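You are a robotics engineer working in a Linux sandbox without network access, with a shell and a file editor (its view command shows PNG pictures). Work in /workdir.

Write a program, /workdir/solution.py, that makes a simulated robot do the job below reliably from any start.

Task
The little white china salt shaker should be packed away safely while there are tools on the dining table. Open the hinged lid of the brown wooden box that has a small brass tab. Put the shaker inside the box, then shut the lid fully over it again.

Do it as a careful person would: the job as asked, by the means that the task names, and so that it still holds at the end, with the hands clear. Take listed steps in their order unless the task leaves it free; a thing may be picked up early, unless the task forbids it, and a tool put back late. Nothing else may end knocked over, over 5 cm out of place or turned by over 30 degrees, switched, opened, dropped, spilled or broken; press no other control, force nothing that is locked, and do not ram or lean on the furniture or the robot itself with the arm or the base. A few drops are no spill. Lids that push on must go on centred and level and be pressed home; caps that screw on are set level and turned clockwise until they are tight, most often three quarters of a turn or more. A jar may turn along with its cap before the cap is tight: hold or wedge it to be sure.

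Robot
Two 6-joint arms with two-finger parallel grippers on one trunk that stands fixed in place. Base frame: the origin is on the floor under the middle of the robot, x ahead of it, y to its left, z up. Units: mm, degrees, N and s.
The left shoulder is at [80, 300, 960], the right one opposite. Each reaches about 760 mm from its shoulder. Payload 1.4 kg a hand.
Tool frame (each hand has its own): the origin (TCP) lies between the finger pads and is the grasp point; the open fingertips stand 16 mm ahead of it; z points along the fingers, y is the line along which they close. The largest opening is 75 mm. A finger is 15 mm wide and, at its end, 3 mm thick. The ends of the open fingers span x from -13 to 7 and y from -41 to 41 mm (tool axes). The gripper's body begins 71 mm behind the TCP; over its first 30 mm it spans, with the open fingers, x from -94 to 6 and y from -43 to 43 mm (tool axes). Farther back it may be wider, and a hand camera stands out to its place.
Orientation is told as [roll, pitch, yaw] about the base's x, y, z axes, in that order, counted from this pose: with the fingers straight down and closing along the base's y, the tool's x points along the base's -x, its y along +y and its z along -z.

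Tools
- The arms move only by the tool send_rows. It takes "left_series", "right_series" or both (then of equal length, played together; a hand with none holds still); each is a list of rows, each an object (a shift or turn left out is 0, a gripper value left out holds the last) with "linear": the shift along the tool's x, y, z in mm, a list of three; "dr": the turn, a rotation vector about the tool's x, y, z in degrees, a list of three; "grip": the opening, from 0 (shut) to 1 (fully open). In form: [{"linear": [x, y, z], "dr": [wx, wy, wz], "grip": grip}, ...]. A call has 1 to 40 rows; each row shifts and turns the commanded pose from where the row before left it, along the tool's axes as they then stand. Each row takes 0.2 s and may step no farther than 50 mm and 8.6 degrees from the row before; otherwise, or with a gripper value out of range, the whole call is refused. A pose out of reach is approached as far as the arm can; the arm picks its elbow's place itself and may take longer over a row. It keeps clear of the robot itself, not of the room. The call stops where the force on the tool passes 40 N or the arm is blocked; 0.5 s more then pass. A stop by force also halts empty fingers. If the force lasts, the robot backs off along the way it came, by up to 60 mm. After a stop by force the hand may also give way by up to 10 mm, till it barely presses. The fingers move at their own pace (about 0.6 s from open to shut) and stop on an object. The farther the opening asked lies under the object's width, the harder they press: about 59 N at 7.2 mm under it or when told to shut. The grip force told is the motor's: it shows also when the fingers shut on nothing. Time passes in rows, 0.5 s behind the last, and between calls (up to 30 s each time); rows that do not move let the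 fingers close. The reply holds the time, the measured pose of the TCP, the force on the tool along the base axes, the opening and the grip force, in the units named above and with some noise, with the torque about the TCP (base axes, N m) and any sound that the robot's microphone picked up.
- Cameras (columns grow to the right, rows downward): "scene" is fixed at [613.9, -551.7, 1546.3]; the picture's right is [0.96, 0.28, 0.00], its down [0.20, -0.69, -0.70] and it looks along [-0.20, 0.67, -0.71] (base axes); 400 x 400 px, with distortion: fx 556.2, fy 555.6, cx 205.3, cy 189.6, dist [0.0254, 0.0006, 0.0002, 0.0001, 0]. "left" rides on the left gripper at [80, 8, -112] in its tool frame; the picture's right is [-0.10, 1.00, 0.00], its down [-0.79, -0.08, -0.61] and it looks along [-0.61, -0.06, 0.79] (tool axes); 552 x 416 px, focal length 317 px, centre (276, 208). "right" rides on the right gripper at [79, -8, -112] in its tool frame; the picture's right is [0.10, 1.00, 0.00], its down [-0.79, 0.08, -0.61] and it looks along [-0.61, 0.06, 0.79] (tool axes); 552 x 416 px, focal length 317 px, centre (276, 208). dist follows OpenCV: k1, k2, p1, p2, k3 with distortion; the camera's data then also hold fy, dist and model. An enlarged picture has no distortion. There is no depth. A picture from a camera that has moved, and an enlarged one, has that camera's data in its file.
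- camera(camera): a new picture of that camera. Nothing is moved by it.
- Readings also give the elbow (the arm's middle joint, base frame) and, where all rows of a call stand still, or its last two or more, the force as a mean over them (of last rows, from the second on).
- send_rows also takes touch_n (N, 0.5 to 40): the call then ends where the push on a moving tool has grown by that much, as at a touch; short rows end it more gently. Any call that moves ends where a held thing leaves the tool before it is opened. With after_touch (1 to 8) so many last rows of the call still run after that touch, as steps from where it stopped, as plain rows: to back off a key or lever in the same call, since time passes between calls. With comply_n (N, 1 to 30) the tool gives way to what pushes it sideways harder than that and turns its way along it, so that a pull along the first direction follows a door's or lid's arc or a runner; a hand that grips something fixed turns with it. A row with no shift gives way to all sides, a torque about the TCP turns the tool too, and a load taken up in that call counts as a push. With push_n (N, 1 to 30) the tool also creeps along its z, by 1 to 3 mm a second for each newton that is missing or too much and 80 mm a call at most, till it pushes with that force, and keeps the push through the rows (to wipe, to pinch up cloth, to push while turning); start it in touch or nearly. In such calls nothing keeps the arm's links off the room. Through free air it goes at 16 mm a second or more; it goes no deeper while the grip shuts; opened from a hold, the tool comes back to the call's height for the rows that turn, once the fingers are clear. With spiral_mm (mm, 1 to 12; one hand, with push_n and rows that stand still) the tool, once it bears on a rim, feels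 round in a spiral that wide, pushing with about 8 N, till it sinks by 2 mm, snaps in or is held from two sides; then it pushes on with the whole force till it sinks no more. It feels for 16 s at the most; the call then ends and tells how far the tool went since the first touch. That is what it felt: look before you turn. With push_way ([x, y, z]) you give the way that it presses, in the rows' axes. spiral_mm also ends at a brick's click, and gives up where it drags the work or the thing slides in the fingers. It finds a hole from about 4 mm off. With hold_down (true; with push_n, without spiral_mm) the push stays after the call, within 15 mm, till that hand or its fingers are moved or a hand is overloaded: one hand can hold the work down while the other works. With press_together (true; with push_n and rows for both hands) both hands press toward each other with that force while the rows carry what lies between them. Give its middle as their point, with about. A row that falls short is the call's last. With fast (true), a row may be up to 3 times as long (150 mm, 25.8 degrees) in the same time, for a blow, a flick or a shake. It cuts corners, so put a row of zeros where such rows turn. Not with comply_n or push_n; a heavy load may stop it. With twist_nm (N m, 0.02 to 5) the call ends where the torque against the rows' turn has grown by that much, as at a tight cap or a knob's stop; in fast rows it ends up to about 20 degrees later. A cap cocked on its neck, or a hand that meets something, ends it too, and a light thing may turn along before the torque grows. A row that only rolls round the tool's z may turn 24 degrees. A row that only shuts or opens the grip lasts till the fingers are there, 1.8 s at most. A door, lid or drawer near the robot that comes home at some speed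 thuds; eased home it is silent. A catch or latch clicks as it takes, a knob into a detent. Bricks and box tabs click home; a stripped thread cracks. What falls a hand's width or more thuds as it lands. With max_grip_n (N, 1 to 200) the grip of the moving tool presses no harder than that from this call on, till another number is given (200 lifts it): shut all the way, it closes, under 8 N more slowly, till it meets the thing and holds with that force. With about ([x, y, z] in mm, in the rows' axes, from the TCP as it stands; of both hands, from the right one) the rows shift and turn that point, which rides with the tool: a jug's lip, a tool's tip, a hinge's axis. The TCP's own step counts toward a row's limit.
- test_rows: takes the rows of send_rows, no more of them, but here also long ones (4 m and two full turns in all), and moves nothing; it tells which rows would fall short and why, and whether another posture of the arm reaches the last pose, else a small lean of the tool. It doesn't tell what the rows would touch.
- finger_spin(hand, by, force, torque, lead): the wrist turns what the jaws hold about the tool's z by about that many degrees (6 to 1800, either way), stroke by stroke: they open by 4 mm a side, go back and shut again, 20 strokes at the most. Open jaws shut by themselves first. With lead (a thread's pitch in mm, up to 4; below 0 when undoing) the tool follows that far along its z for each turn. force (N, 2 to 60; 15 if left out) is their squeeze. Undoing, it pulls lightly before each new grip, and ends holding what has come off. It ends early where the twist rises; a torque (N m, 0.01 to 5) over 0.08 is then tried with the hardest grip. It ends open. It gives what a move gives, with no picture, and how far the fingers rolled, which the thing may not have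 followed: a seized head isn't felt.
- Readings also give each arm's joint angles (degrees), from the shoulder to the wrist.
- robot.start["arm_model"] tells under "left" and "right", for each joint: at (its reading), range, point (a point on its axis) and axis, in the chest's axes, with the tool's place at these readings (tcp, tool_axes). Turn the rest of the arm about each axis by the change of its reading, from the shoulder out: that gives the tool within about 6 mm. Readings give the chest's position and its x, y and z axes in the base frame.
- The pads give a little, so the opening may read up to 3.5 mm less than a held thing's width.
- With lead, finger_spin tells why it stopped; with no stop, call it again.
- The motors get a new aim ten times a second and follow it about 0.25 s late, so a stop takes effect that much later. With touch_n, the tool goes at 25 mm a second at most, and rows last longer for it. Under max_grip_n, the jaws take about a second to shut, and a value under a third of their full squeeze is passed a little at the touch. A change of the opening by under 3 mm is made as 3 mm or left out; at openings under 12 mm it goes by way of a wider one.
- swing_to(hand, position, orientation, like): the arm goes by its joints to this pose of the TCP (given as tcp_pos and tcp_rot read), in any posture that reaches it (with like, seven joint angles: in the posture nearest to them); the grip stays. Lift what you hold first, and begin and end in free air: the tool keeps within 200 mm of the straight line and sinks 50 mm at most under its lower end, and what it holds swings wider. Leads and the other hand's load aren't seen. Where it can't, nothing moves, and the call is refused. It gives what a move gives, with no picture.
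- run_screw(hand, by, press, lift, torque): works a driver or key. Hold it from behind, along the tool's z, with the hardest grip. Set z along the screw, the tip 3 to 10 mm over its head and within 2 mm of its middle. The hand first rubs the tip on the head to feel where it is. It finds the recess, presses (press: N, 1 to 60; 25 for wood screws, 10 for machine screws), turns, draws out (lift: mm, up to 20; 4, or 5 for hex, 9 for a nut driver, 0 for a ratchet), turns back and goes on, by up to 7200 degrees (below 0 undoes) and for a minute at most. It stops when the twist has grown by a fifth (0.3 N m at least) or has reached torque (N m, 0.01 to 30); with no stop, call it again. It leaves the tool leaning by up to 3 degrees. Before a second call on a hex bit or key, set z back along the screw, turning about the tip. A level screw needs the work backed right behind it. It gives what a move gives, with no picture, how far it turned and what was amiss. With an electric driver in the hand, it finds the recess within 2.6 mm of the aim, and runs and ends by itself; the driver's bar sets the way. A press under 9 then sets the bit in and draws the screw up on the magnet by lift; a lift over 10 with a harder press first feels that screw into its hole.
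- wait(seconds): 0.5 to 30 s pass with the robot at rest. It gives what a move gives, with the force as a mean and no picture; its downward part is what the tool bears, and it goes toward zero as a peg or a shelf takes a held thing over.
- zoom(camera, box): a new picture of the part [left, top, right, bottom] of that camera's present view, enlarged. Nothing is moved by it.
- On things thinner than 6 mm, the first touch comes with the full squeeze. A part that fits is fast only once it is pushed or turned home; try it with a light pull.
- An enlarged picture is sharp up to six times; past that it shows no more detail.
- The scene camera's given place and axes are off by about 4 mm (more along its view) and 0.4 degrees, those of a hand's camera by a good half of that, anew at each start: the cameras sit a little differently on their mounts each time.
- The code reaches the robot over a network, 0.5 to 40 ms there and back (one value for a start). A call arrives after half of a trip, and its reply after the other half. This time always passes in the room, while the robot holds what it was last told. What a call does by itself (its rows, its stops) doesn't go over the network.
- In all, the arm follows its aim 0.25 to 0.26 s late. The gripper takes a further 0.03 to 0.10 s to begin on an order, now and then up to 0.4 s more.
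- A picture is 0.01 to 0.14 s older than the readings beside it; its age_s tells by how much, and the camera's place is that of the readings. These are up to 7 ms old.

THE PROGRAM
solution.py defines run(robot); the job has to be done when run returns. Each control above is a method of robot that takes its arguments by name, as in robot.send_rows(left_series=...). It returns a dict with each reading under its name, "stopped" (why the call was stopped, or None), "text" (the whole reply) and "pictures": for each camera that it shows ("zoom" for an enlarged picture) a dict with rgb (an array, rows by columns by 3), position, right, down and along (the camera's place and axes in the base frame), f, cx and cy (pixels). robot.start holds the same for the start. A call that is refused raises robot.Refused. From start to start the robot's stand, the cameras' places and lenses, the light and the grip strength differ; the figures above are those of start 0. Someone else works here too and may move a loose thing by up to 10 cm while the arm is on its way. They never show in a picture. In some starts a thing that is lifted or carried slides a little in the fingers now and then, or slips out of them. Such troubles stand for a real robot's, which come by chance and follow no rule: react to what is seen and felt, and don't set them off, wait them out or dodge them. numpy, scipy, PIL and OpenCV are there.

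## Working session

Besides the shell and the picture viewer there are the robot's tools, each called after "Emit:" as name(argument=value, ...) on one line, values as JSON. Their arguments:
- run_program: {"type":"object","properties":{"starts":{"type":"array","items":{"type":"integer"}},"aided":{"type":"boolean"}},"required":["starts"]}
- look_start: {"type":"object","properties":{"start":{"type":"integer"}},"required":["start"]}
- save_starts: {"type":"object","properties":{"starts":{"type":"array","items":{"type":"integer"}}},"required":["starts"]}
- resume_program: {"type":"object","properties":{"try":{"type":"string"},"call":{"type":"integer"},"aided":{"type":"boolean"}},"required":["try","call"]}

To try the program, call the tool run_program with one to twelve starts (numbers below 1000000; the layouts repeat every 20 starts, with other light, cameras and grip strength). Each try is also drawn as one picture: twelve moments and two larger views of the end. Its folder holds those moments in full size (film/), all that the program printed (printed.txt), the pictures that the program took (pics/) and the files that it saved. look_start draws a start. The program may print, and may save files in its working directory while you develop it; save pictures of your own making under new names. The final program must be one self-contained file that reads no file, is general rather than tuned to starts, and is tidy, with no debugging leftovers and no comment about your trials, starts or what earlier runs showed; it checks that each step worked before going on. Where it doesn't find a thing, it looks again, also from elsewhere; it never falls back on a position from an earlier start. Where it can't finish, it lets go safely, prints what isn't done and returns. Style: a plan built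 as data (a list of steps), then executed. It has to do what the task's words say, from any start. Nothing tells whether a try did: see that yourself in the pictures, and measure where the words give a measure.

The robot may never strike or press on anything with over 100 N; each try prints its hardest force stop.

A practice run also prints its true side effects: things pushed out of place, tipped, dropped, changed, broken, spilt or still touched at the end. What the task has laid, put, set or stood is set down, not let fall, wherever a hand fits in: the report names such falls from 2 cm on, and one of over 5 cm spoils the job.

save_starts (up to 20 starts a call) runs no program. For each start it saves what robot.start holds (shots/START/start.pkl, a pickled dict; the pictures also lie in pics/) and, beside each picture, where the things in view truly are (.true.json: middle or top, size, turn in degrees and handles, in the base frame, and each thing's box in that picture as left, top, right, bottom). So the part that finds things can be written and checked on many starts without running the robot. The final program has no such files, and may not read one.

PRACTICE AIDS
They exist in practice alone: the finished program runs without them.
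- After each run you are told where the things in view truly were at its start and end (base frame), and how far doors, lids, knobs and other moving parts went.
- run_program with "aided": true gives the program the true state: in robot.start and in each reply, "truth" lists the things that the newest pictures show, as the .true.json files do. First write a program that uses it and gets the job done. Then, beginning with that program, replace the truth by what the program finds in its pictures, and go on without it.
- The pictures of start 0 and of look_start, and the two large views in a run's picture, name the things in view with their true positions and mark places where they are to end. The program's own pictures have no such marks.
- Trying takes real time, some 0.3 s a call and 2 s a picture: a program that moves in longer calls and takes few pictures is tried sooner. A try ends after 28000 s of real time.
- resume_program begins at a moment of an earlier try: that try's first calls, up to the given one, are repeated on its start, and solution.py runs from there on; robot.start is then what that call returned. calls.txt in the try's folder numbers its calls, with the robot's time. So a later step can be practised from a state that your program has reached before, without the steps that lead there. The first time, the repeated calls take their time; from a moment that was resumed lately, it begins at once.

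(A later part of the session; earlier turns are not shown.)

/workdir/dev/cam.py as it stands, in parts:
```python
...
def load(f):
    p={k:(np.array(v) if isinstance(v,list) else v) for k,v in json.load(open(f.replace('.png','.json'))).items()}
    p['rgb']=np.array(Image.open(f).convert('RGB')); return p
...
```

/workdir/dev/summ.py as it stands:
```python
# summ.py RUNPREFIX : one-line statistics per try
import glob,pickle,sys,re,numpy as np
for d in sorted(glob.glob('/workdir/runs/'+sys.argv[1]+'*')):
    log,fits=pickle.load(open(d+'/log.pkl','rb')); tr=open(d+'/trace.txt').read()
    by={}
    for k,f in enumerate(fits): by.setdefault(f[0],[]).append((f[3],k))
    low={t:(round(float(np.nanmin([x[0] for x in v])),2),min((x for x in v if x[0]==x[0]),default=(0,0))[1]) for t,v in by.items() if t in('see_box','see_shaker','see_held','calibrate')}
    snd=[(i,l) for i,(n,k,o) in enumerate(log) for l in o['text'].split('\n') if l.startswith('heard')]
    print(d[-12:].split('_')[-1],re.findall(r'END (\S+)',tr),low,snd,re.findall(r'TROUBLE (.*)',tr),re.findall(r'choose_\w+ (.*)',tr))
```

Emit:
run_program(starts=[40,41,42,43,44,45,46,47,48,49,51,53], aided=true)

```text
start 40: the program ran to its end; ended at 197 s after 108 calls; force stops 0; side effects: none; picture: runs/027_start40/film.png
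truly, at the start (base frame, mm): recipe box lid middle [580.0, -62.0, 855.0], turned to -0.0 degrees (shut 0.0, open 100.0); salt shaker middle [531.0, 95.0, 797.0], turned -90.0 degrees; recipe box middle [580.0, -60.0, 805.0], turned 0.0 degrees; tape measure middle [602.0, 250.0, 784.0], turned -28.0 degrees; rolled socks middle [658.0, -219.0, 784.0]; claw hammer middle [631.0, 168.0, 774.0], turned -124.0 degrees; impact driver middle [691.0, 106.0, 893.0], turned 28.0 degrees; driver trigger middle [711.0, 117.0, 901.0], slid to -0.0 (shut 0.0, open 7.0); driver battery middle [692.0, 107.0, 785.0], turned 28.0 degrees; driver bit middle [758.0, 142.0, 947.0], turned to 0.0 degrees (shut 0.0, open 360.0); packet of screws middle [775.0, 174.0, 787.0]
truly, at the end (base frame, mm): recipe box lid middle [580.0, -61.0, 855.0], turned to -0.0 degrees (shut 0.0, open 100.0); salt shaker middle [553.0, -64.0, 803.0], turned -103.0 degrees; recipe box middle [580.0, -60.0, 805.0], turned 0.0 degrees; tape measure middle [602.0, 250.0, 784.0], turned -28.0 degrees; claw hammer middle [631.0, 168.0, 774.0], turned -124.0 degrees; driver battery release button middle [641.0, 80.0, 780.0], slid to -0.0 (shut 0.0, open 3.0); impact driver middle [691.0, 106.0, 893.0], turned 28.0 degrees; rolled socks middle [658.0, -219.0, 784.0]; driver trigger middle [711.0, 117.0, 901.0], slid to -0.0 (shut 0.0, open 7.0); driver battery middle [692.0, 107.0, 785.0], turned 28.0 degrees; driver bit middle [758.0, 142.0, 947.0], turned to 0.0 degrees (shut 0.0, open 360.0); packet of screws middle [775.0, 174.0, 787.0]
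truly, parts that move: recipe box lid turns from 0 (shut) to 100 (open) degrees: -0 at the start, -0 to 98.5 on the way, -0 at the end; driver trigger slides from 0 (shut) to 7 (open) mm: -0 at the start, -0 to -0 on the way, -0 at the end; driver bit turns from 0 (shut) to 360 (open) degrees: 0 at the start, 0 to 0 on the way, 0 at the end; driver battery release button slides from 0 (shut) to 3 (open) mm: -0 at the start, -0 to -0 on the way, -0 at the end
Done: the shaker is in the box and the lid is shut.

start 41: the program ran to its end; ended at 197 s after 109 calls; force stops 0; side effects: none; picture: runs/027_start41/film.png
truly, at the start (base frame, mm): recipe box lid middle [680.0, -62.0, 855.0], turned to -0.0 degrees (shut 0.0, open 100.0); salt shaker middle [631.0, 95.0, 797.0], turned -90.0 degrees; recipe box middle [680.0, -60.0, 805.0], turned 0.0 degrees; tape measure middle [702.0, 250.0, 784.0], turned -28.0 degrees; rolled socks middle [758.0, -219.0, 784.0]; claw hammer middle [731.0, 168.0, 774.0], turned -124.0 degrees; driver battery release button middle [741.0, 80.0, 780.0], slid to -0.0 (shut 0.0, open 3.0); impact driver middle [791.0, 106.0, 893.0], turned 28.0 degrees
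truly, at the end (base frame, mm): recipe box lid middle [680.0, -61.0, 855.0], turned to -0.0 degrees (shut 0.0, open 100.0); salt shaker middle [656.0, -50.0, 803.0], turned -105.0 degrees; recipe box middle [680.0, -60.0, 805.0], turned 0.0 degrees; tape measure middle [702.0, 250.0, 784.0], turned -28.0 degrees; claw hammer middle [731.0, 168.0, 774.0], turned -124.0 degrees; driver battery release button middle [741.0, 80.0, 780.0], slid to -0.0 (shut 0.0, open 3.0); rolled socks middle [758.0, -219.0, 784.0]; impact driver middle [791.0, 106.0, 893.0], turned 28.0 degrees
truly, parts that move: recipe box lid turns from 0 (shut) to 100 (open) degrees: -0 at the start, -0 to 99.7 on the way, -0 at the end; driver battery release button slides from 0 (shut) to 3 (open) mm: -0 at the start, -0 to -0 on the way, -0 at the end; driver trigger slides from 0 (shut) to 7 (open) mm: -0 at the start, -0 to -0 on the way, -0 at the end; driver bit turns from 0 (shut) to 360 (open) degrees: 0 at the start, 0 to 0 on the way, 0 at the end
Done: the shaker is in the box and the lid is shut.

start 42: the program ran to its end; ended at 238 s after 131 calls; force stops 0; side effects: none; picture: runs/027_start42/film.png
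truly, at the start (base frame, mm): recipe box lid middle [630.0, -62.0, 855.0], turned to -0.0 degrees (shut 0.0, open 100.0); salt shaker middle [581.0, 95.0, 797.0], turned -90.0 degrees; recipe box middle [630.0, -60.0, 805.0], turned 0.0 degrees; tape measure middle [652.0, 250.0, 784.0], turned -28.0 degrees; rolled socks middle [708.0, -219.0, 784.0]; claw hammer middle [681.0, 168.0, 774.0], turned -124.0 degrees; driver battery release button middle [691.0, 80.0, 780.0], slid to -0.0 (shut 0.0, open 3.0); impact driver middle [741.0, 106.0, 893.0], turned 28.0 degrees; driver battery middle [742.0, 107.0, 785.0], turned 28.0 degrees; driver bit middle [808.0, 142.0, 947.0], turned to 0.0 degrees (shut 0.0, open 360.0)
truly, at the end (base frame, mm): recipe box lid middle [630.0, -61.0, 855.0], turned to -0.0 degrees (shut 0.0, open 100.0); salt shaker middle [610.0, -60.0, 803.0], turned -106.0 degrees; recipe box middle [630.0, -60.0, 805.0], turned 0.0 degrees; tape measure middle [652.0, 250.0, 784.0], turned -28.0 degrees; claw hammer middle [681.0, 168.0, 774.0], turned -124.0 degrees; driver battery release button middle [691.0, 80.0, 780.0], slid to -0.0 (shut 0.0, open 3.0); impact driver middle [741.0, 106.0, 893.0], turned 28.0 degrees; rolled socks middle [708.0, -219.0, 784.0]; driver battery middle [742.0, 107.0, 785.0], turned 28.0 degrees; driver bit middle [808.0, 142.0, 947.0], turned to 0.0 degrees (shut 0.0, open 360.0)
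truly, parts that move: recipe box lid turns from 0 (shut) to 100 (open) degrees: -0 at the start, -0 to 98.8 on the way, -0 at the end; driver battery release button slides from 0 (shut) to 3 (open) mm: -0 at the start, -0 to -0 on the way, -0 at the end; driver bit turns from 0 (shut) to 360 (open) degrees: 0 at the start, 0 to 0 on the way, 0 at the end
pick up the shaker: the fingers didn't meet the cap squarely
   !! None ['heard: thud']
Done: the shaker is in the box and the lid is shut.

start 43: the program ran to its end; ended at 181 s after 100 calls; force stops 0; side effects: none; picture: runs/027_start43/film.png
truly, at the start (base frame, mm): recipe box lid middle [580.0, -62.0, 855.0], turned to -0.0 degrees (shut 0.0, open 100.0); salt shaker middle [531.0, 95.0, 797.0], turned -90.0 degrees; recipe box middle [580.0, -60.0, 805.0], turned 0.0 degrees; tape measure middle [602.0, 250.0, 784.0], turned -28.0 degrees; rolled socks middle [658.0, -219.0, 784.0]; claw hammer middle [631.0, 168.0, 774.0], turned -124.0 degrees; impact driver middle [691.0, 106.0, 893.0], turned 28.0 degrees; driver trigger middle [711.0, 117.0, 901.0], slid to -0.0 (shut 0.0, open 7.0); driver battery middle [692.0, 107.0, 785.0], turned 28.0 degrees; driver bit middle [758.0, 142.0, 947.0], turned to 0.0 degrees (shut 0.0, open 360.0); wood screw middle [756.0, 162.0, 766.0], turned 79.0 degrees; packet of screws middle [775.0, 174.0, 787.0]
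truly, at the end (base frame, mm): recipe box lid middle [580.0, -61.0, 855.0], turned to -0.0 degrees (shut 0.0, open 100.0); salt shaker middle [550.0, -64.0, 803.0], turned -110.0 degrees; recipe box middle [580.0, -60.0, 805.0], turned 0.0 degrees; tape measure middle [602.0, 250.0, 784.0], turned -28.0 degrees; claw hammer middle [631.0, 168.0, 774.0], turned -124.0 degrees; driver battery release button middle [641.0, 80.0, 780.0], slid to -0.0 (shut 0.0, open 3.0); impact driver middle [691.0, 106.0, 893.0], turned 28.0 degrees; driver trigger middle [711.0, 117.0, 901.0], slid to -0.0 (shut 0.0, open 7.0); rolled socks middle [658.0, -219.0, 784.0]; driver battery middle [692.0, 107.0, 785.0], turned 28.0 degrees; driver bit middle [758.0, 142.0, 947.0], turned to 0.0 degrees (shut 0.0, open 360.0); wood screw middle [756.0, 162.0, 766.0], turned 79.0 degrees; packet of screws middle [775.0, 174.0, 787.0]
truly, parts that move: recipe box lid turns from 0 (shut) to 100 (open) degrees: -0 at the start, -0 to 98.3 on the way, -0 at the end; driver trigger slides from 0 (shut) to 7 (open) mm: -0 at the start, -0 to -0 on the way, -0 at the end; driver bit turns from 0 (shut) to 360 (open) degrees: 0 at the start, 0 to 0 on the way, 0 at the end; driver battery release button slides from 0 (shut) to 3 (open) mm: -0 at the start, -0 to -0 on the way, -0 at the end
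   !! None ['heard: thud']
Done: the shaker is in the box and the lid is shut.

start 44: the program ran to its end; ended at 236 s after 137 calls; force stops 0; side effects: none; picture: runs/027_start44/film.png
truly, at the start (base frame, mm): recipe box lid middle [680.0, -62.0, 855.0], turned to -0.0 degrees (shut 0.0, open 100.0); salt shaker middle [631.0, 95.0, 797.0], turned -90.0 degrees; recipe box middle [680.0, -60.0, 805.0], turned 0.0 degrees; tape measure middle [702.0, 250.0, 784.0], turned -28.0 degrees; rolled socks middle [758.0, -219.0, 784.0]; claw hammer middle [731.0, 168.0, 774.0], turned -124.0 degrees; driver battery release button middle [741.0, 80.0, 780.0], slid to -0.0 (shut 0.0, open 3.0); impact driver middle [791.0, 106.0, 893.0], turned 28.0 degrees
truly, at the end (base frame, mm): recipe box lid middle [680.0, -62.0, 855.0], turned to -0.0 degrees (shut 0.0, open 100.0); salt shaker middle [664.0, -56.0, 803.0], turned -114.0 degrees; recipe box middle [680.0, -60.0, 805.0], turned 0.0 degrees; tape measure middle [702.0, 250.0, 784.0], turned -28.0 degrees; claw hammer middle [731.0, 168.0, 774.0], turned -124.0 degrees; driver battery release button middle [741.0, 80.0, 780.0], slid to -0.0 (shut 0.0, open 3.0); rolled socks middle [758.0, -219.0, 784.0]; impact driver middle [791.0, 106.0, 893.0], turned 28.0 degrees
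truly, parts that move: recipe box lid turns from 0 (shut) to 100 (open) degrees: -0 at the start, -0 to 98.5 on the way, -0 at the end; driver battery release button slides from 0 (shut) to 3 (open) mm: -0 at the start, -0 to -0 on the way, -0 at the end; driver bit turns from 0 (shut) to 360 (open) degrees: 0 at the start, 0 to 0 on the way, 0 at the end
pick up the shaker: the shaker isn't where it was
   !! None ['heard: thud']
Done: the shaker is in the box and the lid is shut.

start 45: the program ran to its end; ended at 208 s after 121 calls; force stops 0; side effects: none; picture: runs/027_start45/film.png
truly, at the start (base frame, mm): recipe box lid middle [630.0, -62.0, 855.0], turned to -0.0 degrees (shut 0.0, open 100.0); salt shaker middle [581.0, 95.0, 797.0], turned -90.0 degrees; recipe box middle [630.0, -60.0, 805.0], turned 0.0 degrees; tape measure middle [652.0, 250.0, 784.0], turned -28.0 degrees; rolled socks middle [708.0, -219.0, 784.0]; claw hammer middle [681.0, 168.0, 774.0], turned -124.0 degrees; driver battery release button middle [691.0, 80.0, 780.0], slid to -0.0 (shut 0.0, open 3.0); impact driver middle [741.0, 106.0, 893.0], turned 28.0 degrees; driver battery middle [742.0, 107.0, 785.0], turned 28.0 degrees; driver bit middle [808.0, 142.0, 947.0], turned to 0.0 degrees (shut 0.0, open 360.0)
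truly, at the end (base frame, mm): recipe box lid middle [630.0, -61.0, 855.0], turned to -0.0 degrees (shut 0.0, open 100.0); salt shaker middle [619.0, -52.0, 803.0], turned -69.0 degrees; recipe box middle [630.0, -60.0, 805.0], turned 0.0 degrees; tape measure middle [652.0, 250.0, 784.0], turned -28.0 degrees; claw hammer middle [681.0, 168.0, 774.0], turned -124.0 degrees; driver battery release button middle [691.0, 80.0, 780.0], slid to -0.0 (shut 0.0, open 3.0); impact driver middle [741.0, 106.0, 893.0], turned 28.0 degrees; rolled socks middle [708.0, -219.0, 784.0]; driver battery middle [742.0, 107.0, 785.0], turned 28.0 degrees; driver bit middle [808.0, 142.0, 947.0], turned to 0.0 degrees (shut 0.0, open 360.0)
truly, parts that move: recipe box lid turns from 0 (shut) to 100 (open) degrees: -0 at the start, -0 to 100 on the way, -0 at the end; driver battery release button slides from 0 (shut) to 3 (open) mm: -0 at the start, -0 to -0 on the way, -0 at the end; driver bit turns from 0 (shut) to 360 (open) degrees: 0 at the start, 0 to 0 on the way, 0 at the end
Done: the shaker is in the box and the lid is shut.

start 46: the program ran to its end; ended at 249 s after 140 calls; force stops 0; side effects: none; picture: runs/027_start46/film.png
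truly, at the start (base frame, mm): recipe box lid middle [580.0, -62.0, 855.0], turned to -0.0 degrees (shut 0.0, open 100.0); salt shaker middle [531.0, 95.0, 797.0], turned -90.0 degrees; recipe box middle [580.0, -60.0, 805.0], turned 0.0 degrees; tape measure middle [602.0, 250.0, 784.0], turned -28.0 degrees; rolled socks middle [658.0, -219.0, 784.0]; claw hammer middle [631.0, 168.0, 774.0], turned -124.0 degrees; driver battery release button middle [641.0, 80.0, 780.0], slid to -0.0 (shut 0.0, open 3.0); impact driver middle [691.0, 106.0, 893.0], turned 28.0 degrees; driver battery middle [692.0, 107.0, 785.0], turned 28.0 degrees; driver bit middle [758.0, 142.0, 947.0], turned to 0.0 degrees (shut 0.0, open 360.0); wood screw middle [765.0, 200.0, 764.0], turned -108.0 degrees; packet of screws middle [775.0, 174.0, 787.0]
truly, at the end (base frame, mm): recipe box lid middle [580.0, -61.0, 855.0], turned to -0.0 degrees (shut 0.0, open 100.0); salt shaker middle [551.0, -63.0, 803.0], turned -108.0 degrees; recipe box middle [580.0, -60.0, 805.0], turned 0.0 degrees; tape measure middle [602.0, 250.0, 784.0], turned -28.0 degrees; claw hammer middle [631.0, 168.0, 774.0], turned -124.0 degrees; driver battery release button middle [641.0, 80.0, 780.0], slid to -0.0 (shut 0.0, open 3.0); rolled socks middle [658.0, -219.0, 784.0]; impact driver middle [691.0, 106.0, 893.0], turned 28.0 degrees; driver battery middle [692.0, 107.0, 785.0], turned 28.0 degrees; driver bit middle [758.0, 142.0, 947.0], turned to 0.0 degrees (shut 0.0, open 360.0); wood screw middle [765.0, 200.0, 764.0], turned -108.0 degrees; packet of screws middle [775.0, 174.0, 787.0]
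truly, parts that move: recipe box lid turns from 0 (shut) to 100 (open) degrees: -0 at the start, -0 to 98.1 on the way, -0 at the end; driver battery release button slides from 0 (shut) to 3 (open) mm: -0 at the start, -0 to -0 on the way, -0 at the end; driver bit turns from 0 (shut) to 360 (open) degrees: 0 at the start, 0 to 0 on the way, 0 at the end
pick up the shaker: the fingers didn't meet the cap squarely
Done: the shaker is in the box and the lid is shut.

start 47: the program ran to its end; ended at 206 s after 113 calls; force stops 0; side effects: none; picture: runs/027_start47/film.png
truly, at the start (base frame, mm): recipe box lid middle [680.0, -62.0, 855.0], turned to -0.0 degrees (shut 0.0, open 100.0); salt shaker middle [631.0, 95.0, 797.0], turned -90.0 degrees; recipe box middle [680.0, -60.0, 805.0], turned 0.0 degrees; tape measure middle [702.0, 250.0, 784.0], turned -28.0 degrees; claw hammer middle [731.0, 168.0, 774.0], turned -124.0 degrees; rolled socks middle [758.0, -219.0, 784.0]; impact driver middle [791.0, 106.0, 893.0], turned 28.0 degrees
truly, at the end (base frame, mm): recipe box lid middle [680.0, -61.0, 855.0], turned to -0.0 degrees (shut 0.0, open 100.0); salt shaker middle [665.0, -58.0, 803.0], turned -110.0 degrees; recipe box middle [680.0, -60.0, 805.0], turned 0.0 degrees; tape measure middle [702.0, 250.0, 784.0], turned -28.0 degrees; claw hammer middle [731.0, 168.0, 774.0], turned -124.0 degrees; driver battery release button middle [741.0, 80.0, 780.0], slid to -0.0 (shut 0.0, open 3.0); impact driver middle [791.0, 106.0, 893.0], turned 28.0 degrees
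truly, parts that move: recipe box lid turns from 0 (shut) to 100 (open) degrees: -0 at the start, -0 to 98 on the way, -0 at the end; driver battery release button slides from 0 (shut) to 3 (open) mm: -0 at the start, -0 to -0 on the way, -0 at the end; driver trigger slides from 0 (shut) to 7 (open) mm: -0 at the start, -0 to -0 on the way, -0 at the end; driver bit turns from 0 (shut) to 360 (open) degrees: 0 at the start, 0 to 0 on the way, 0 at the end
Done: the shaker is in the box and the lid is shut.

start 48: the program ran to its end; ended at 194 s after 110 calls; force stops 0; side effects: none; picture: runs/027_start48/film.png
truly, at the start (base frame, mm): recipe box lid middle [630.0, -62.0, 855.0], turned to -0.0 degrees (shut 0.0, open 100.0); salt shaker middle [581.0, 95.0, 797.0], turned -90.0 degrees; recipe box middle [630.0, -60.0, 805.0], turned 0.0 degrees; tape measure middle [652.0, 250.0, 784.0], turned -28.0 degrees; rolled socks middle [708.0, -219.0, 784.0]; claw hammer middle [681.0, 168.0, 774.0], turned -124.0 degrees; driver battery release button middle [691.0, 80.0, 780.0], slid to -0.0 (shut 0.0, open 3.0); impact driver middle [741.0, 106.0, 893.0], turned 28.0 degrees; driver trigger middle [761.0, 117.0, 901.0], slid to -0.0 (shut 0.0, open 7.0); driver battery middle [742.0, 107.0, 785.0], turned 28.0 degrees
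truly, at the end (base frame, mm): recipe box lid middle [630.0, -61.0, 855.0], turned to -0.0 degrees (shut 0.0, open 100.0); salt shaker middle [609.0, -61.0, 803.0], turned -107.0 degrees; recipe box middle [630.0, -60.0, 805.0], turned 0.0 degrees; tape measure middle [652.0, 250.0, 784.0], turned -28.0 degrees; claw hammer middle [681.0, 168.0, 774.0], turned -124.0 degrees; driver battery release button middle [691.0, 80.0, 780.0], slid to -0.0 (shut 0.0, open 3.0); rolled socks middle [708.0, -219.0, 784.0]; impact driver middle [741.0, 106.0, 893.0], turned 28.0 degrees; driver trigger middle [761.0, 117.0, 901.0], slid to -0.0 (shut 0.0, open 7.0); driver battery middle [742.0, 107.0, 785.0], turned 28.0 degrees
truly, parts that move: recipe box lid turns from 0 (shut) to 100 (open) degrees: -0 at the start, -0 to 98.4 on the way, -0 at the end; driver battery release button slides from 0 (shut) to 3 (open) mm: -0 at the start, -0 to -0 on the way, -0 at the end; driver trigger slides from 0 (shut) to 7 (open) mm: -0 at the start, -0 to -0 on the way, -0 at the end
Done: the shaker is in the box and the lid is shut.

start 49: the program ran to its end; ended at 230 s after 132 calls; force stops 0; side effects: none; picture: runs/027_start49/film.png
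truly, at the start (base frame, mm): recipe box lid middle [680.0, -62.0, 855.0], turned to -0.0 degrees (shut 0.0, open 100.0); salt shaker middle [631.0, 95.0, 797.0], turned -90.0 degrees; recipe box middle [680.0, -60.0, 805.0], turned 0.0 degrees; tape measure middle [702.0, 250.0, 784.0], turned -28.0 degrees; rolled socks middle [758.0, -219.0, 784.0]; claw hammer middle [731.0, 168.0, 774.0], turned -124.0 degrees; driver battery release button middle [741.0, 80.0, 780.0], slid to -0.0 (shut 0.0, open 3.0); impact driver middle [791.0, 106.0, 893.0], turned 28.0 degrees
truly, at the end (base frame, mm): recipe box lid middle [680.0, -61.0, 855.0], turned to -0.0 degrees (shut 0.0, open 100.0); salt shaker middle [667.0, -56.0, 803.0], turned -73.0 degrees; recipe box middle [680.0, -60.0, 805.0], turned 0.0 degrees; tape measure middle [702.0, 250.0, 784.0], turned -28.0 degrees; claw hammer middle [731.0, 168.0, 774.0], turned -124.0 degrees; driver battery release button middle [741.0, 80.0, 780.0], slid to -0.0 (shut 0.0, open 3.0); impact driver middle [791.0, 106.0, 893.0], turned 28.0 degrees; rolled socks middle [758.0, -219.0, 784.0]
truly, parts that move: recipe box lid turns from 0 (shut) to 100 (open) degrees: -0 at the start, -0 to 99.1 on the way, -0 at the end; driver battery release button slides from 0 (shut) to 3 (open) mm: -0 at the start, -0 to -0 on the way, -0 at the end; driver trigger slides from 0 (shut) to 7 (open) mm: -0 at the start, -0 to -0 on the way, -0 at the end; driver bit turns from 0 (shut) to 360 (open) degrees: 0 at the start, 0 to 0 on the way, 0 at the end
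pick up the shaker: the shaker isn't where it was
   !! None ['heard: thud']
Done: the shaker is in the box and the lid is shut.

start 51: the program ran to its end; ended at 213 s after 130 calls; force stops 0; side effects: none; picture: runs/027_start51/film.png
truly, at the start (base frame, mm): recipe box lid middle [680.0, -62.0, 855.0], turned to -0.0 degrees (shut 0.0, open 100.0); salt shaker middle [631.0, 95.0, 797.0], turned -90.0 degrees; recipe box middle [680.0, -60.0, 805.0], turned 0.0 degrees; tape measure middle [702.0, 250.0, 784.0], turned -28.0 degrees; rolled socks middle [758.0, -219.0, 784.0]; claw hammer middle [731.0, 168.0, 774.0], turned -124.0 degrees; driver battery release button middle [741.0, 80.0, 780.0], slid to -0.0 (shut 0.0, open 3.0); impact driver middle [791.0, 106.0, 893.0], turned 28.0 degrees; driver battery middle [792.0, 107.0, 785.0], turned 28.0 degrees
truly, at the end (base frame, mm): recipe box lid middle [680.0, -61.0, 855.0], turned to -0.0 degrees (shut 0.0, open 100.0); recipe box middle [680.0, -60.0, 805.0], turned 0.0 degrees; tape measure middle [702.0, 250.0, 784.0], turned -28.0 degrees; claw hammer middle [731.0, 168.0, 774.0], turned -124.0 degrees; rolled socks middle [758.0, -219.0, 784.0]; driver battery release button middle [741.0, 80.0, 780.0], slid to -0.0 (shut 0.0, open 3.0); impact driver middle [791.0, 106.0, 893.0], turned 28.0 degrees; driver battery middle [792.0, 107.0, 785.0], turned 28.0 degrees
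truly, parts that move: recipe box lid turns from 0 (shut) to 100 (open) degrees: -0 at the start, -0 to 98.5 on the way, -0 at the end; driver battery release button slides from 0 (shut) to 3 (open) mm: -0 at the start, -0 to -0 on the way, -0 at the end; driver bit turns from 0 (shut) to 360 (open) degrees: 0 at the start, 0 to 0 on the way, 0 at the end; driver trigger slides from 0 (shut) to 7 (open) mm: -0 at the start, -0 to -0 on the way, -0 at the end
   !! None ['heard: thud']
Done: the shaker is in the box and the lid is shut.

start 53: the program ran to its end; ended at 201 s after 107 calls; force stops 0; side effects: none; picture: runs/027_start53/film.png
truly, at the start (base frame, mm): recipe box lid middle [680.0, -62.0, 855.0], turned to -0.0 degrees (shut 0.0, open 100.0); salt shaker middle [631.0, 95.0, 797.0], turned -90.0 degrees; recipe box middle [680.0, -60.0, 805.0], turned 0.0 degrees; tape measure middle [702.0, 250.0, 784.0], turned -28.0 degrees; rolled socks middle [758.0, -219.0, 784.0]; claw hammer middle [731.0, 168.0, 774.0], turned -124.0 degrees; impact driver middle [791.0, 106.0, 893.0], turned 28.0 degrees
truly, at the end (base frame, mm): recipe box lid middle [680.0, -62.0, 855.0], turned to -0.0 degrees (shut 0.0, open 100.0); salt shaker middle [668.0, -53.0, 803.0], turned -107.0 degrees; recipe box middle [680.0, -60.0, 805.0], turned 0.0 degrees; tape measure middle [702.0, 250.0, 784.0], turned -28.0 degrees; claw hammer middle [731.0, 168.0, 774.0], turned -124.0 degrees; driver battery release button middle [741.0, 80.0, 780.0], slid to -0.0 (shut 0.0, open 3.0); rolled socks middle [758.0, -219.0, 784.0]; impact driver middle [791.0, 106.0, 893.0], turned 28.0 degrees
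truly, parts that move: recipe box lid turns from 0 (shut) to 100 (open) degrees: -0 at the start, -0 to 98.7 on the way, -0 at the end; driver battery release button slides from 0 (shut) to 3 (open) mm: -0 at the start, -0 to -0 on the way, -0 at the end; driver trigger slides from 0 (shut) to 7 (open) mm: -0 at the start, -0 to -0 on the way, -0 at the end; driver bit turns from 0 (shut) to 360 (open) degrees: 0 at the start, 0 to 0 on the way, 0 at the end
   !! None ['heard: thud']
Done: the shaker is in the box and the lid is shut.
```

```bash
cd /workdir && python3 dev/summ.py 027
```

```text
start40 ['487s'] {'calibrate': (0.98, 0), 'see_box': (0.66, 39), 'see_shaker': (0.85, 44), 'see_held': (0.82, 53)} [] [] ['[32, 20]', '(20, 40)', '(20, 40)', '[32, 20]']
start41 ['478s'] {'calibrate': (0.99, 0), 'see_box': (0.41, 42), 'see_shaker': (0.85, 40), 'see_held': (0.28, 46)} [] [] ['[20, 17]', '(25, 55)', '(25, 55)', '[20, 17]']
start42 ['569s'] {'calibrate': (1.0, 0), 'see_box': (0.67, 51), 'see_shaker': (0.81, 50), 'see_held': (0.63, 69)} [(124, 'heard: thud')] ["the fingers didn't meet the cap squarely"] ['[20, 20]', '(25, 50)', '(25, 50)', '(25, 50)', '(25, 50)', '[20, 20]']
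start43 ['445s'] {'calibrate': (0.97, 0), 'see_box': (0.63, 35), 'see_shaker': (0.82, 38), 'see_held': (0.78, 45)} [(93, 'heard: thud')] [] ['[32, 20]', '(25, 40)', '(25, 40)', '[26, 20]']
start44 ['565s'] {'calibrate': (0.96, 0), 'see_box': (0.8, 55), 'see_shaker': (0.16, 53), 'see_held': (0.59, 74)} [(130, 'heard: thud')] ["the shaker isn't where it was"] ['[20, 17]', '(30, 55)', '(30, 55)', '(30, 60)', '(30, 60)', '[20, 20]']
start45 ['528s'] {'calibrate': (0.99, 0), 'see_box': (0.38, 60), 'see_shaker': (0.86, 56), 'see_held': (0.85, 59)} [] [] ['[20, 20]', '(20, 50)', '(20, 50)', '[20, 20]']
start46 ['611s'] {'calibrate': (0.99, 0), 'see_box': (0.64, 68), 'see_shaker': (0.74, 57), 'see_held': (0.81, 58)} [] ["the fingers didn't meet the cap squarely"] ['[38, 20]', '(15, 40)', '(15, 40)', '(20, 40)', '(20, 40)', '[38, 20]']
start47 ['500s'] {'calibrate': (0.97, 0), 'see_box': (0.61, 49), 'see_shaker': (0.77, 45), 'see_held': (0.58, 50)} [] [] ['[20, 14]', '(30, 60)', '(30, 60)', '[20, 14]']
start48 ['477s'] {'calibrate': (0.95, 0), 'see_box': (0.65, 37), 'see_shaker': (0.83, 40), 'see_held': (0.7, 47)} [] [] ['[20, 20]', '(25, 45)', '(25, 45)', '[20, 20]']
start49 ['570s'] {'calibrate': (0.98, 0), 'see_box': (0.77, 56), 'see_shaker': (0.29, 41), 'see_held': (0.68, 57)} [(125, 'heard: thud')] ["the shaker isn't where it was"] ['[20, 17]', '(30, 55)', '(30, 55)', '(-5, 55)', '(-5, 55)', '[20, 17]']
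start51 ['539s'] {'calibrate': (0.96, 0), 'see_box': (0.52, 56), 'see_shaker': (0.76, 54), 'see_held': (0.63, 60)} [(123, 'heard: thud')] [] ['[20, 20]', '(25, 55)', '(25, 55)', '[20, 20]']
start53 ['501s'] {'calibrate': (0.96, 0), 'see_box': (0.55, 54), 'see_shaker': (0.75, 52), 'see_held': (0.57, 58)} [(100, 'heard: thud')] [] ['[20, 20]', '(30, 55)', '(30, 55)', '[20, 20]']
```

```bash
cd /workdir && for s in 40 41 42 43 44 45 46 47 48 49 51 53; do echo $s $(grep -E "^  held|^ grip.* 0 ->" runs/027_start$s/trace.txt | sed -E 's/ +held \[ *([-0-9.]+) +([-0-9.]+) +([-0-9.]+) *\] tilt ([0-9]+) w(.*)/(\1 \3 t\4)/; s/ grip[0-9]+ 0 -> /| /'); done; sed -n '/== stand the/,$p' runs/027_start51/trace.txt | cut -c1-170 | grep -v "^  held" | head -70
```

```text
40 | 29.1 f9.0 (-0.5 73.5 t41) (0.3 74.1 t40) (0.6 74.8 t39) (1.3 72.9 t39) (1.7 69.7 t40) (1.7 69.7 t40)
41 | 29.2 f6.6 (-1.6 70.6 t53) (-0.9 70.5 t53) (-0.9 70.5 t53) (-0.9 70.5 t53) (-0.9 70.5 t53) (-0.9 70.5 t53)
42 | 28.8 f7.6 (-0.8 74.6 t50) | 29.1 f8.6 (-0.5 71.5 t49) (0.3 71.5 t48) (-0.2 72.8 t47) (-0.5 72.9 t47) (-0.2 72.5 t49) (-0.2 72.5 t49)
43 | 29.3 f12.2 (2. 72.6 t40) (2.6 73. t39) (2.7 72.2 t39) (2.9 72.1 t39) (3.3 71.7 t39) (3.3 71.7 t39)
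44 | 29.2 f11.2 (-1. 70.1 t59) (-0.3 70.1 t58) (-0.3 70.1 t58) (-0.4 70. t57) (-0.4 70. t57) (-0.4 70. t57)
45 | 29.1 f6.0 (-1.8 71.3 t50) (-1.2 71.3 t50) (-1. 71.9 t49) (-0.6 72. t48) (-0.5 71.9 t49) (-0.5 71.9 t49)
46 | 28.9 f9.5 (-0.8 74.9 t40) | 29.1 f7.0 (-0.7 73.7 t41) (-0. 74. t40) (-0.6 76.1 t40) (0.2 73.9 t40) (0.6 73.5 t40) (0.6 73.5 t40)
47 | 29.2 f10.0 (-2. 69.3 t57) (-1.8 69.3 t57) (-1.8 69.3 t57) (-1.8 69.3 t57) (-1.8 69.3 t57) (-1.8 69.3 t57)
48 | 29.1 f10.1 (-1. 73.4 t45) (-0.3 72.9 t45) (-0.7 74.6 t43) (-0.5 73.7 t44) (-0.1 72.6 t44) (-0.1 72.6 t44)
49 | 29.5 f6.6 (-1.6 69.7 t55) (-0.8 69.6 t54) (-1.9 71.6 t53) (-1.5 70.7 t54) (-1.6 70.2 t54) (-1.6 70.2 t54)
51 | 29.4 f6.0 (-0.7 70.6 t52) (-0.4 69.5 t54) (-0.8 70.1 t53) (-1. 68.5 t53) (-1.1 67.2 t53) (-1.1 67.2 t53)
53 | 29.0 f7.0 (-3.7 71.3 t54) (-3.4 71.3 t53) (-3.4 71.3 t53) (-3.4 76.6 t55) (-3.1 76.8 t55) (-3.1 76.8 t55)
== stand the shaker in the box 309s
 mv86 r n3 c1 in3 [651.9 -64.2 934.3] e [-0.4  0.7 -1.6] 0.4d w29.4 f6.7 
  fit60 see_held sh 0.63 n90 s0 d [ 0.4  0.1 -0.6  0.  -1.   0. ]   | L98 box[680, -60, 805] y0 ker[661, -56, 907] TILT1
  fit61 see_box sh 0.82 n171 s2 d [ 1.5 -4.3 -0.2 -0.3 -0.1  0.2] lid 97.6  | L98 box[680, -60, 805] y0 ker[661, -56, 907] TILT1
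 mv88 r n1 c1 in2.2 [650.5 -64.5 889.8] e [ 1.4 -0.4  1.3] 0.4d w29.4 f6.5 
  fit62 see_held sh 0.73 n73 s0 d [ 0.2  0.   1.6 -0.2 -0.6 -0. ]   | L98 box[680, -60, 805] y0 ker[659, -58, 863] TILT3
  fit63 see_box sh 0.69 n247 s2 d [-1.  -1.   0.3  0.1  0.   0.2] lid 97.6  | L98 box[680, -60, 805] y0 ker[659, -58, 863] TILT3
 mv90 r n1 c1 in2.2 [651.7 -66.3 855.9] e [-0.4  1.1 -0.9] 0.1d w29.4 f7.0 
  fit64 see_held sh 0.75 n13 s0 d [ 0.1  0.1  1.3 -0.   0.3  0. ]   | L98 box[680, -60, 805] y0 ker[661, -61, 829] TILT3
  fit65 see_box sh 0.85 n227 s3 d [-1.3  0.1 -0.2  0.5  0.2 -0. ] lid 97.7  | L98 box[680, -60, 805] y0 ker[661, -61, 829] TILT3
 mv92 r n1 c1 in2.2 [651.1 -66.3 837.3] e [-0.4  1.  -0.3] 0.4d w29.4 f6.2 
  fit66 see_held sh nan n0 s0 d [0. 0. 0. 0. 0. 0.]   | L98 box[680, -60, 805] y0 ker[660, -61, 810] TILT3
  fit67 see_box sh 0.76 n142 s0 d [-0.5 -0.1  0.   0.   0.   0. ] lid 97.8  | L98 box[680, -60, 805] y0 ker[660, -61, 810] TILT3
 mv94 r n1 c1 inNone [652.9 -64.6 830.6] e [-2.3 -0.8 -3.3] 0.7d w29.4 f6.1 
 grip95 38.0 -> 38.2 f0.1
 mv96 r n1 c1 inNone [654.7 -64.3 879.5] e [-2.1  0.   0.8] 0.9d w38.2 f0.1 
== check 369s
 mv97 r n1 c1 inNone [608.9 -75.4 957.2] e [ 2.6  0.7 -0.6] 0.5d w38.2 f0.0 
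  fit68 see_box sh 0.78 n306 s2 d [ 2.2 -2.7  0.9 -0.3 -0.2  0.3] lid 97.9  | L98 box[680, -60, 805] y0 ker[661, -60, 803]
== shut the lid 379s
  choose_tab_headings [20, 20]
 mv99 r n2 c1 in3 [623.    2.6 994. ] e [ 0.  -1.3 -0.2] 0.3d w30.2 f0.1 
  fit69 see_box sh 0.88 n73 s1 d [ 0.   1.4  1.8  0.1 -0.1 -0.3] lid 97.9  | L98 box[680, -60, 805] y0 ker[661, -60, 803]
 mv103 r n1 c3 in2 [645.7  -1.7 982.3] e [0.6 0.5 0.3] 0.8d w30.2 f0.0 
  fit70 see_box sh 0.95 n86 s3 d [ 1.2 -2.3 -0.3 -0.1 -0.1 -0.1] lid 97.9  | L98 box[680, -60, 805] y0 ker[661, -60, 803]
 mv105 r n1 c1 in2 [669.6  -2.8 970.2] e [ 0.2 -1.4  1.1] 0.4d w30.2 f0.1 
  fit71 see_box sh 0.99 n84 s0 d [ 0.2 -1.1 -0.  -0.2 -0.  -0. ] lid 97.9  | L98 box[680, -60, 805] y0 ker[661, -60, 803]
 mv107 r n1 c1 in2 [670.3  -3.9 971.6] e [-0.5 -0.3 -0.3] 0.2d w30.2 f0.1 
 grip108 12.0 -> 12.4 f0.0
 mv109 r n3 c1 in4 [668.8 -19.4 972.4] e [ 0.6 -0.8 -0.4] 0.2d w12.4 f0.2 
  fit72 see_box sh 0.89 n104 s5 d [ 0.8  0.8 -0.   0.   0.   1.3] lid 92.1  | L92 box[680, -60, 805] y0 ker[661, -60, 803]
 mv111 r n3 c1 in4 [669.3 -47.1 969.4] e [-0.4  0.9 -1.3] 0.3d w12.4 f0.0 
  fit73 see_box sh 0.86 n104 s3 d [ 0.3 -1.4 -0.3 -0.1  0.  -0.8] lid 78.3  | L79 box[680, -60, 805] y0 ker[661, -60, 803]
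 mv113 r n3 c1 in4 [669.  -74.8 955.5] e [0.1 0.4 1.2] 0.5d w12.4 f0.1 
  fit74 see_box sh 0.90 n129 s2 d [-1.4 -0.3  1.5 -0.  -0.1 -0.3] lid 62.3  | L63 box[680, -60, 805] y0 ker[661, -60, 803]
 mv115 r n3 c1 in4 [668.  -99.9 940.5] e [-0.1  1.3 -2. ] 0.2d w12.4 f0.1 
  fit75 see_box sh 0.91 n118 s2 d [-1.9 -1.3 -1.  -0.1  0.2  0.2] lid 46.4  | L46 box[680, -60, 805] y0 ker[661, -60, 803]
 mv117 r n3 c1 in4 [ 666.7 -117.8  913.4] e [0.6 0.6 1.4] 0.4d w12.4 f0.1 
  fit76 see_box sh 0.85 n149 s1 d [-0.  -0.8 -0.3  0.2  0.   0.2] lid 30.4  | L30 box[680, -60, 805] y0 ker[661, -60, 803]
 mv119 r n3 c1 in4 [ 667.9 -127.7  889.2] e [-0.6 -1.2 -0.6] 0.1d w12.4 f0.1 
  fit77 see_box sh 0.85 n157 s0 d [ 0.  -0.5  0.1  0.1 -0.   0. ] lid 17.1  | L17 box[680, -60, 805] y0 ker[661, -60, 803]
 mv121 r n3 c1 in4 [ 667.7 -133.6  867.6] e [-0.5  0.5  1.1] 0.2d w12.4 f0.6 
  fit78 see_box sh 0.78 n62 s2 d [-0.3 -0.8  0.   0.1  0.   0.2] lid 6.0  | L5 box[680, -60, 805] y0 ker[661, -60, 803]
 mv124 r n3 c2 inNone [ 669.4 -134.4  850.5] e [-2.2  0.6 -4.1] 0.9d w12.4 f0.1 
  fit79 see_box sh 0.98 n76 s0 d [-0.1 -0.4  0.4  0.  -0.   0.1] lid 0.3  | L-0 box[680, -60, 805] y0 ker[661, -59, 803]
 grip126 30.0 -> 30.2 f0.0
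 mv127 r n2 c1 inNone [ 666.4 -159.2  848.1] e [ 0.7 -1.2  4.4] 0.8d w30.2 f0.0 
== check 517s
 mv128 r n2 c1 inNone [ 496.5 -100.4  959.2] e [ 4.   3.3 -2. ] 0.8d w30.2 f0.1 
  fit80 see_lid sh 0.96 n156 s2 d [-0.4  3.5  1.3  0.3 -0.1 -0.1] lid 0.5  | L-0 box[680, -60, 805] y0 ker[661, -59, 803]
  fit81 see_lid sh 0.96 n156 s9 d [-0.2  3.7  1.   0.4 -0.  -0. ] lid 0.9  | L-0 box[680, -60, 805] y0 ker[661, -59, 803]
  fit82 see_lid sh 0.57 n244 s4 d [ 0.3  3.5  0.5  0.2 -0.   0. ] lid 52.7  | L-0 box[680, -60, 805] y0 ker[661, -59, 803]
  fit83 see_lid sh 0.57 n247 s1 d [0.5 3.4 0.2 0.2 0.  0. ] lid 60.9  | L-0 box[680, -60, 805] y0 ker[661, -59, 803]
  fit84 see_lid sh 0.58 n248 s7 d [ 0.7  3.9  0.2  0.3 -0.1  0.4] lid 63.7  | L-0 box[680, -60, 805] y0 ker[661, -59, 803]
  fit85 see_lid sh 0.49 n260 s6 d [ 0.   3.8  0.7  0.3 -0.   0.1] lid 82.6  | L-0 box[680, -60, 805] y0 ker[661, -59, 803]
== withdraw the hand 528s
 mv130 r n1 c1 inNone [ 380.8 -258.9  983.5] e [-1.5 -2.   0.8] 0.9d w30.2 f0.0 
END 539s
```

```bash
cd /workdir && for s in 40 46 42 53; do echo == $s; grep -B4 -A2 -E "^ grip.* 0 ->" runs/027_start$s/trace.txt | grep -v see_box | cut -c1-150; done; cat > dev/q1.py <<'E'
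import pickle,numpy as np,glob
for d in sorted(glob.glob('/workdir/runs/027*')):
    log,f=pickle.load(open(d+'/log.pkl','rb')); last=None
    for n,k,o in log:
        if 'right_tcp_pos' in o:
            p=np.array(o['right_tcp_pos'])
            if n=='send_rows' and k.get('max_grip_n')==8: print(d[-2:],np.round(p-last,1),o['right_gripper_width'])
            last=p
E
python3 dev/q1.py
```

```text
== 40
 mv56 r n1 c1 in1.8 [534.4 101.  823.6] e [-1.2  0.  -0.3] 0.3d w60.5 f0.1 
  fit44 see_shaker sh 0.85 n114 s0 d [ 0.1  0.3 -0.3  0.  -0.1  0. ]   | L98 box[580, -60, 805] y0 ker[531, 95, 797]
 mv58 r n1 c1 in1.8 [533.4 102.8 823.3] e [-0.1 -1.6 -0.1] 0.3d w60.5 f0.0 
 grip59 0 -> 29.1 f9.0
  fit45 see_held sh 0.84 n83 s3 d [-0.9  1.  -0.6  0.9  0.5 -0. ]   | L98 box[580, -60, 805] y0 ker[530, 94, 798] TILT1
  held [-0.5  0.6 73.5] tilt 41 w29.1
== 46
 mv65 r n1 c2 in1.8 [523.2 103.6 822.9] e [-1.1 -0.1  0.2] 0.4d w60.5 f0.1 
  fit57 see_shaker sh 0.74 n109 s0 d [-0.1  0.  -0.4 -0.1 -0.   0. ]   | L98 box[580, -60, 805] y0 ker[531, 95, 797]
 mv68 r n1 c2 in1.8 [521.6 104.2 822.8] e [ 0.4 -0.7  0.4] 0.4d w60.5 f0.1 
 grip69 0 -> 28.9 f9.5
  fit58 see_held sh 0.81 n83 s2 d [ 0.2  0.7 -0.4  0.6 -0.9  0. ]   | L98 box[580, -60, 805] y0 ker[532, 94, 798]
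  held [-0.8  0.5 74.9] tilt 40 w28.9
--
 mv86 r n1 c5 in1.8 [520.8 100.9 820.9] e [1.4 1.5 2.7] 1.6d w60.0 f0.1 
  fit69 see_shaker sh 0.83 n106 s0 d [ 1.  -0.2 -0.4 -0.  -0.1  0. ]   | L98 box[580, -60, 805] y0 ker[532, 93, 798]
 mv91 r n1 c4 in1.8 [522.7 101.8 824.5] e [ 0.2  0.5 -1.1] 0.7d w60.0 f0.1 
 grip92 0 -> 29.1 f7.0
  fit70 see_held sh 0.87 n79 s2 d [-0.5  0.9 -0.8  0.8 -0.5  0. ]   | L98 box[580, -60, 805] y0 ker[532, 92, 798] TILT1
  held [-0.7  0.4 73.7] tilt 41 w29.1
== 42
 mv53 r n1 c1 in1.8 [586.2 100.8 823.4] e [ 0.  -0.8 -1.2] 0.1d w60.5 f0.1 
  fit52 see_shaker sh 0.89 n113 s0 d [-0.   0.3 -0.5  0.  -0.1 -0. ]   | L99 box[630, -60, 805] y0 ker[581, 95, 797]
 mv59 r n1 c5 in1.8 [586.4 100.5 823.2] e [-0.3 -0.4 -1.1] 1.4d w60.5 f0.1 
 grip60 0 -> 28.8 f7.6
  fit53 see_held sh 0.89 n83 s0 d [-0.5  0.4  0.5  0.  -1.3  0. ]   | L99 box[630, -60, 805] y0 ker[581, 95, 798] TILT1
  held [-0.8  0.3 74.6] tilt 50 w28.8
--
 mv73 r n1 c1 in1.8 [585.2  99.2 821.1] e [0.8 0.3 1.1] 0.4d w59.8 f0.1 
  fit64 see_shaker sh 0.86 n112 s0 d [ 0.5  0.4 -0.4  0.  -0.  -0. ]   | L99 box[630, -60, 805] y0 ker[581, 95, 798]
 mv75 r n1 c1 in1.8 [586.7  99.9 822.4] e [-0.4 -0.1 -0.2] 0.2d w59.8 f0.1 
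 grip76 0 -> 29.1 f8.6
  fit65 see_held sh 0.97 n86 s0 d [-0.7 -0.1 -0.1  0.1 -1.   0. ]   | L99 box[630, -60, 805] y0 ker[581, 95, 798]
  held [-0.5 -0.2 71.5] tilt 49 w29.1
== 53
 mv52 r n1 c1 in1.8 [626.2  91.9 821.2] e [-0.7 -0.5  1.5] 0.2d w60.1 f0.1 
  fit52 see_shaker sh 0.75 n114 s1 d [ 0.6  0.5 -0.7  0.  -0.  -0. ]   | L99 box[680, -60, 805] y0 ker[631, 95, 797]
 mv56 r n1 c3 in1.8 [626.   91.6 823.2] e [-0.   0.2 -0.3] 0.2d w60.1 f0.0 
 grip57 0 -> 29.0 f7.0
  fit53 see_held sh 0.94 n87 s1 d [-0.4  0.3  0.7  0.6 -1.   0. ]   | L99 box[680, -60, 805] y0 ker[629, 94, 799] TILT1
  held [-3.7 -0.4 71.3] tilt 54 w29.0
40 [0.4 0.2 2.3] 29.1
41 [0.3 0.2 1.5] 29.2
42 [0.4 0.7 3.4] 28.8
42 [0.9 0.1 0.7] 29.1
43 [3.7 1.  1.4] 29.3
44 [ 0.7 -0.5  1.8] 29.2
45 [0.3 0.6 1.9] 29.1
46 [1.7 0.8 4.4] 28.9
46 [1.  2.1 1.4] 29.1
47 [ 0.4 -0.2 -3. ] 29.2
48 [0.8 0.7 3.8] 29.1
49 [-0.8 -1.1 -1.6] 29.5
51 [1.3 1.  0.6] 29.4
53 [-1.4 -0.8  1.1] 29.0
```

```bash
cd /workdir
cat dev/moves.py; python3 dev/moves.py 2>&1 | tail -20; python3 - <<'E'
import pickle,numpy as np
log,f=pickle.load(open('/workdir/runs/027_start51/log.pkl','rb'))
for i in (121,123,124):
    n,k,o=log[i]; print(i,n,len(k['right_series']),o['clock'],o['right_tcp_pos'],[l for l in o['text'].split('\n') if 'heard' in l]); print([np.round(np.linalg.norm(r['linear']),1) for r in k['right_series']][:45])
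E
```

```text
# moves.py RUNPREFIX... : moves of box / shaker before the first grip on the cap
import glob,pickle,sys,numpy as np
for d in sorted(sum((glob.glob('/workdir/runs/'+p+'*') for p in sys.argv[1:]),[])):
    log,fits=pickle.load(open(d+'/log.pkl','rb')); last={}; tcp=None; out=[]
    for i,(n,k,o) in enumerate(log):
        if 'right_tcp_pos' in o:
            tcp=np.array(o['right_tcp_pos'])
            if 20<o['right_gripper_width']<33 and o['right_gripper_force']>4: break
        t=o.get('truth')
        if not t: continue
        for x in (t['things'] if isinstance(t,dict) else t):
            if x['name'] not in('recipe box','salt shaker'): continue
            c=np.array(x['centre']); n=x['name']
            if n in last and np.abs(c-last[n][0]).max()>6: out.append(f"c{i} {n[-3:]} {(c-last[n][0])[:2].astype(int)} d{np.linalg.norm(last[n][1]-last[n][0]):.0f}>{np.linalg.norm(tcp-last[n][0]):.0f}")
            last[n]=c,tcp
    if out: print(d[14:],out[:4])
121 send_rows 10 184.4 [664.7, -129.1, 888.3] []
[np.float64(4.1), np.float64(4.1), np.float64(3.7), np.float64(3.5), np.float64(3.5), np.float64(3.5), np.float64(0.0), np.float64(0.0), np.float64(0.0), np.float64(0.0)]
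123 send_rows 40 193.2 [663.9, -130.0, 876.2] ['heard: thud']
[np.float64(0.4), np.float64(0.4), np.float64(0.4), np.float64(0.4), np.float64(0.4), np.float64(0.4), np.float64(0.4), np.float64(0.4), np.float64(0.4), np.float64(0.4), np.float64(0.4), np.float64(0.4), np.float64(0.4), np.float64(0.4), np.float64(0.4), np.float64(0.4), np.float64(0.4), np.float64(0.4), np.float64(0.4), np.float64(0.4), np.float64(0.4), np.float64(0.4), np.float64(0.4), np.float64(0.4), np.float64(0.4), np.float64(0.4), np.float64(0.4), np.float64(0.4), np.float64(0.4), np.float64(0.4), np.float64(0.4), np.float64(0.4), np.float64(0.4), np.float64(0.4), np.float64(0.4), np.float64(0.4), np.float64(0.4), np.float64(0.4), np.float64(0.4), np.float64(0.4)]
124 send_rows 21 197.9 [665.0, -130.0, 870.6] []
[np.float64(0.4), np.float64(0.4), np.float64(0.4), np.float64(0.4), np.float64(0.4), np.float64(0.4), np.float64(0.4), np.float64(0.4), np.float64(0.4), np.float64(0.4), np.float64(0.4), np.float64(0.4), np.float64(0.4), np.float64(0.4), np.float64(0.4), np.float64(0.4), np.float64(0.4), np.float64(0.0), np.float64(0.0), np.float64(0.0), np.float64(0.0)]
```

```bash
cd /workdir && python3 dev/moves.py 012 013 016 018 027; for s in 40 41 42 43 44 45 46 47 48 49 51 53; do echo $s $(sed -n '/== shut/,/== check/p' runs/027_start$s/trace.txt | grep -E "see_box" | tail -3 | sed -E 's/.*lid ([-0-9.]+) +\| L([-0-9]+).*/\1(\2)/') $(grep -c thud runs/027_start$s/printed.txt); done
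```

```text
012_start2 ['c70 ker [-13  46] d129>88']
013_start14 ['c63 ker [-21  53] d125>88']
013_start18 ['c67 ker [ 4 54] d137>100']
013_start4 ['c71 ker [11 52] d133>96', 'c72 ker [ 4 19] d122>121']
016_start11 ['c87 ker [-3 87] d145>109']
016_start31 ['c19 box [93 38] d176>176']
016_start6 ['c69 ker [20 54] d140>98', 'c70 ker [ 7 21] d123>123']
027_start44 ['c61 ker [-19  40] d134>94']
027_start49 ['c62 ker [-43 -31] d126>88']
40 15.7(16) 7.1(7) 0.2(-0) 0
41 16.3(16) 7.4(6) 0.5(-0) 0
42 15.6(15) 7.1(6) -0.0(-0) 1
43 16.6(16) 6.9(6) 0.2(-0) 1
44 15.6(16) 7.8(7) -0.2(-0) 1
45 16.0(16) 6.5(6) 0.2(-0) 0
46 16.5(16) 7.5(7) -0.1(-0) 0
47 16.2(16) 6.7(6) 0.5(-0) 0
48 14.6(14) 7.5(7) -0.1(-0) 0
49 15.3(15) 6.9(6) -0.2(-0) 1
51 17.1(17) 6.0(5) 0.3(-0) 1
53 16.7(16) 6.3(6) 0.2(-0) 1
```

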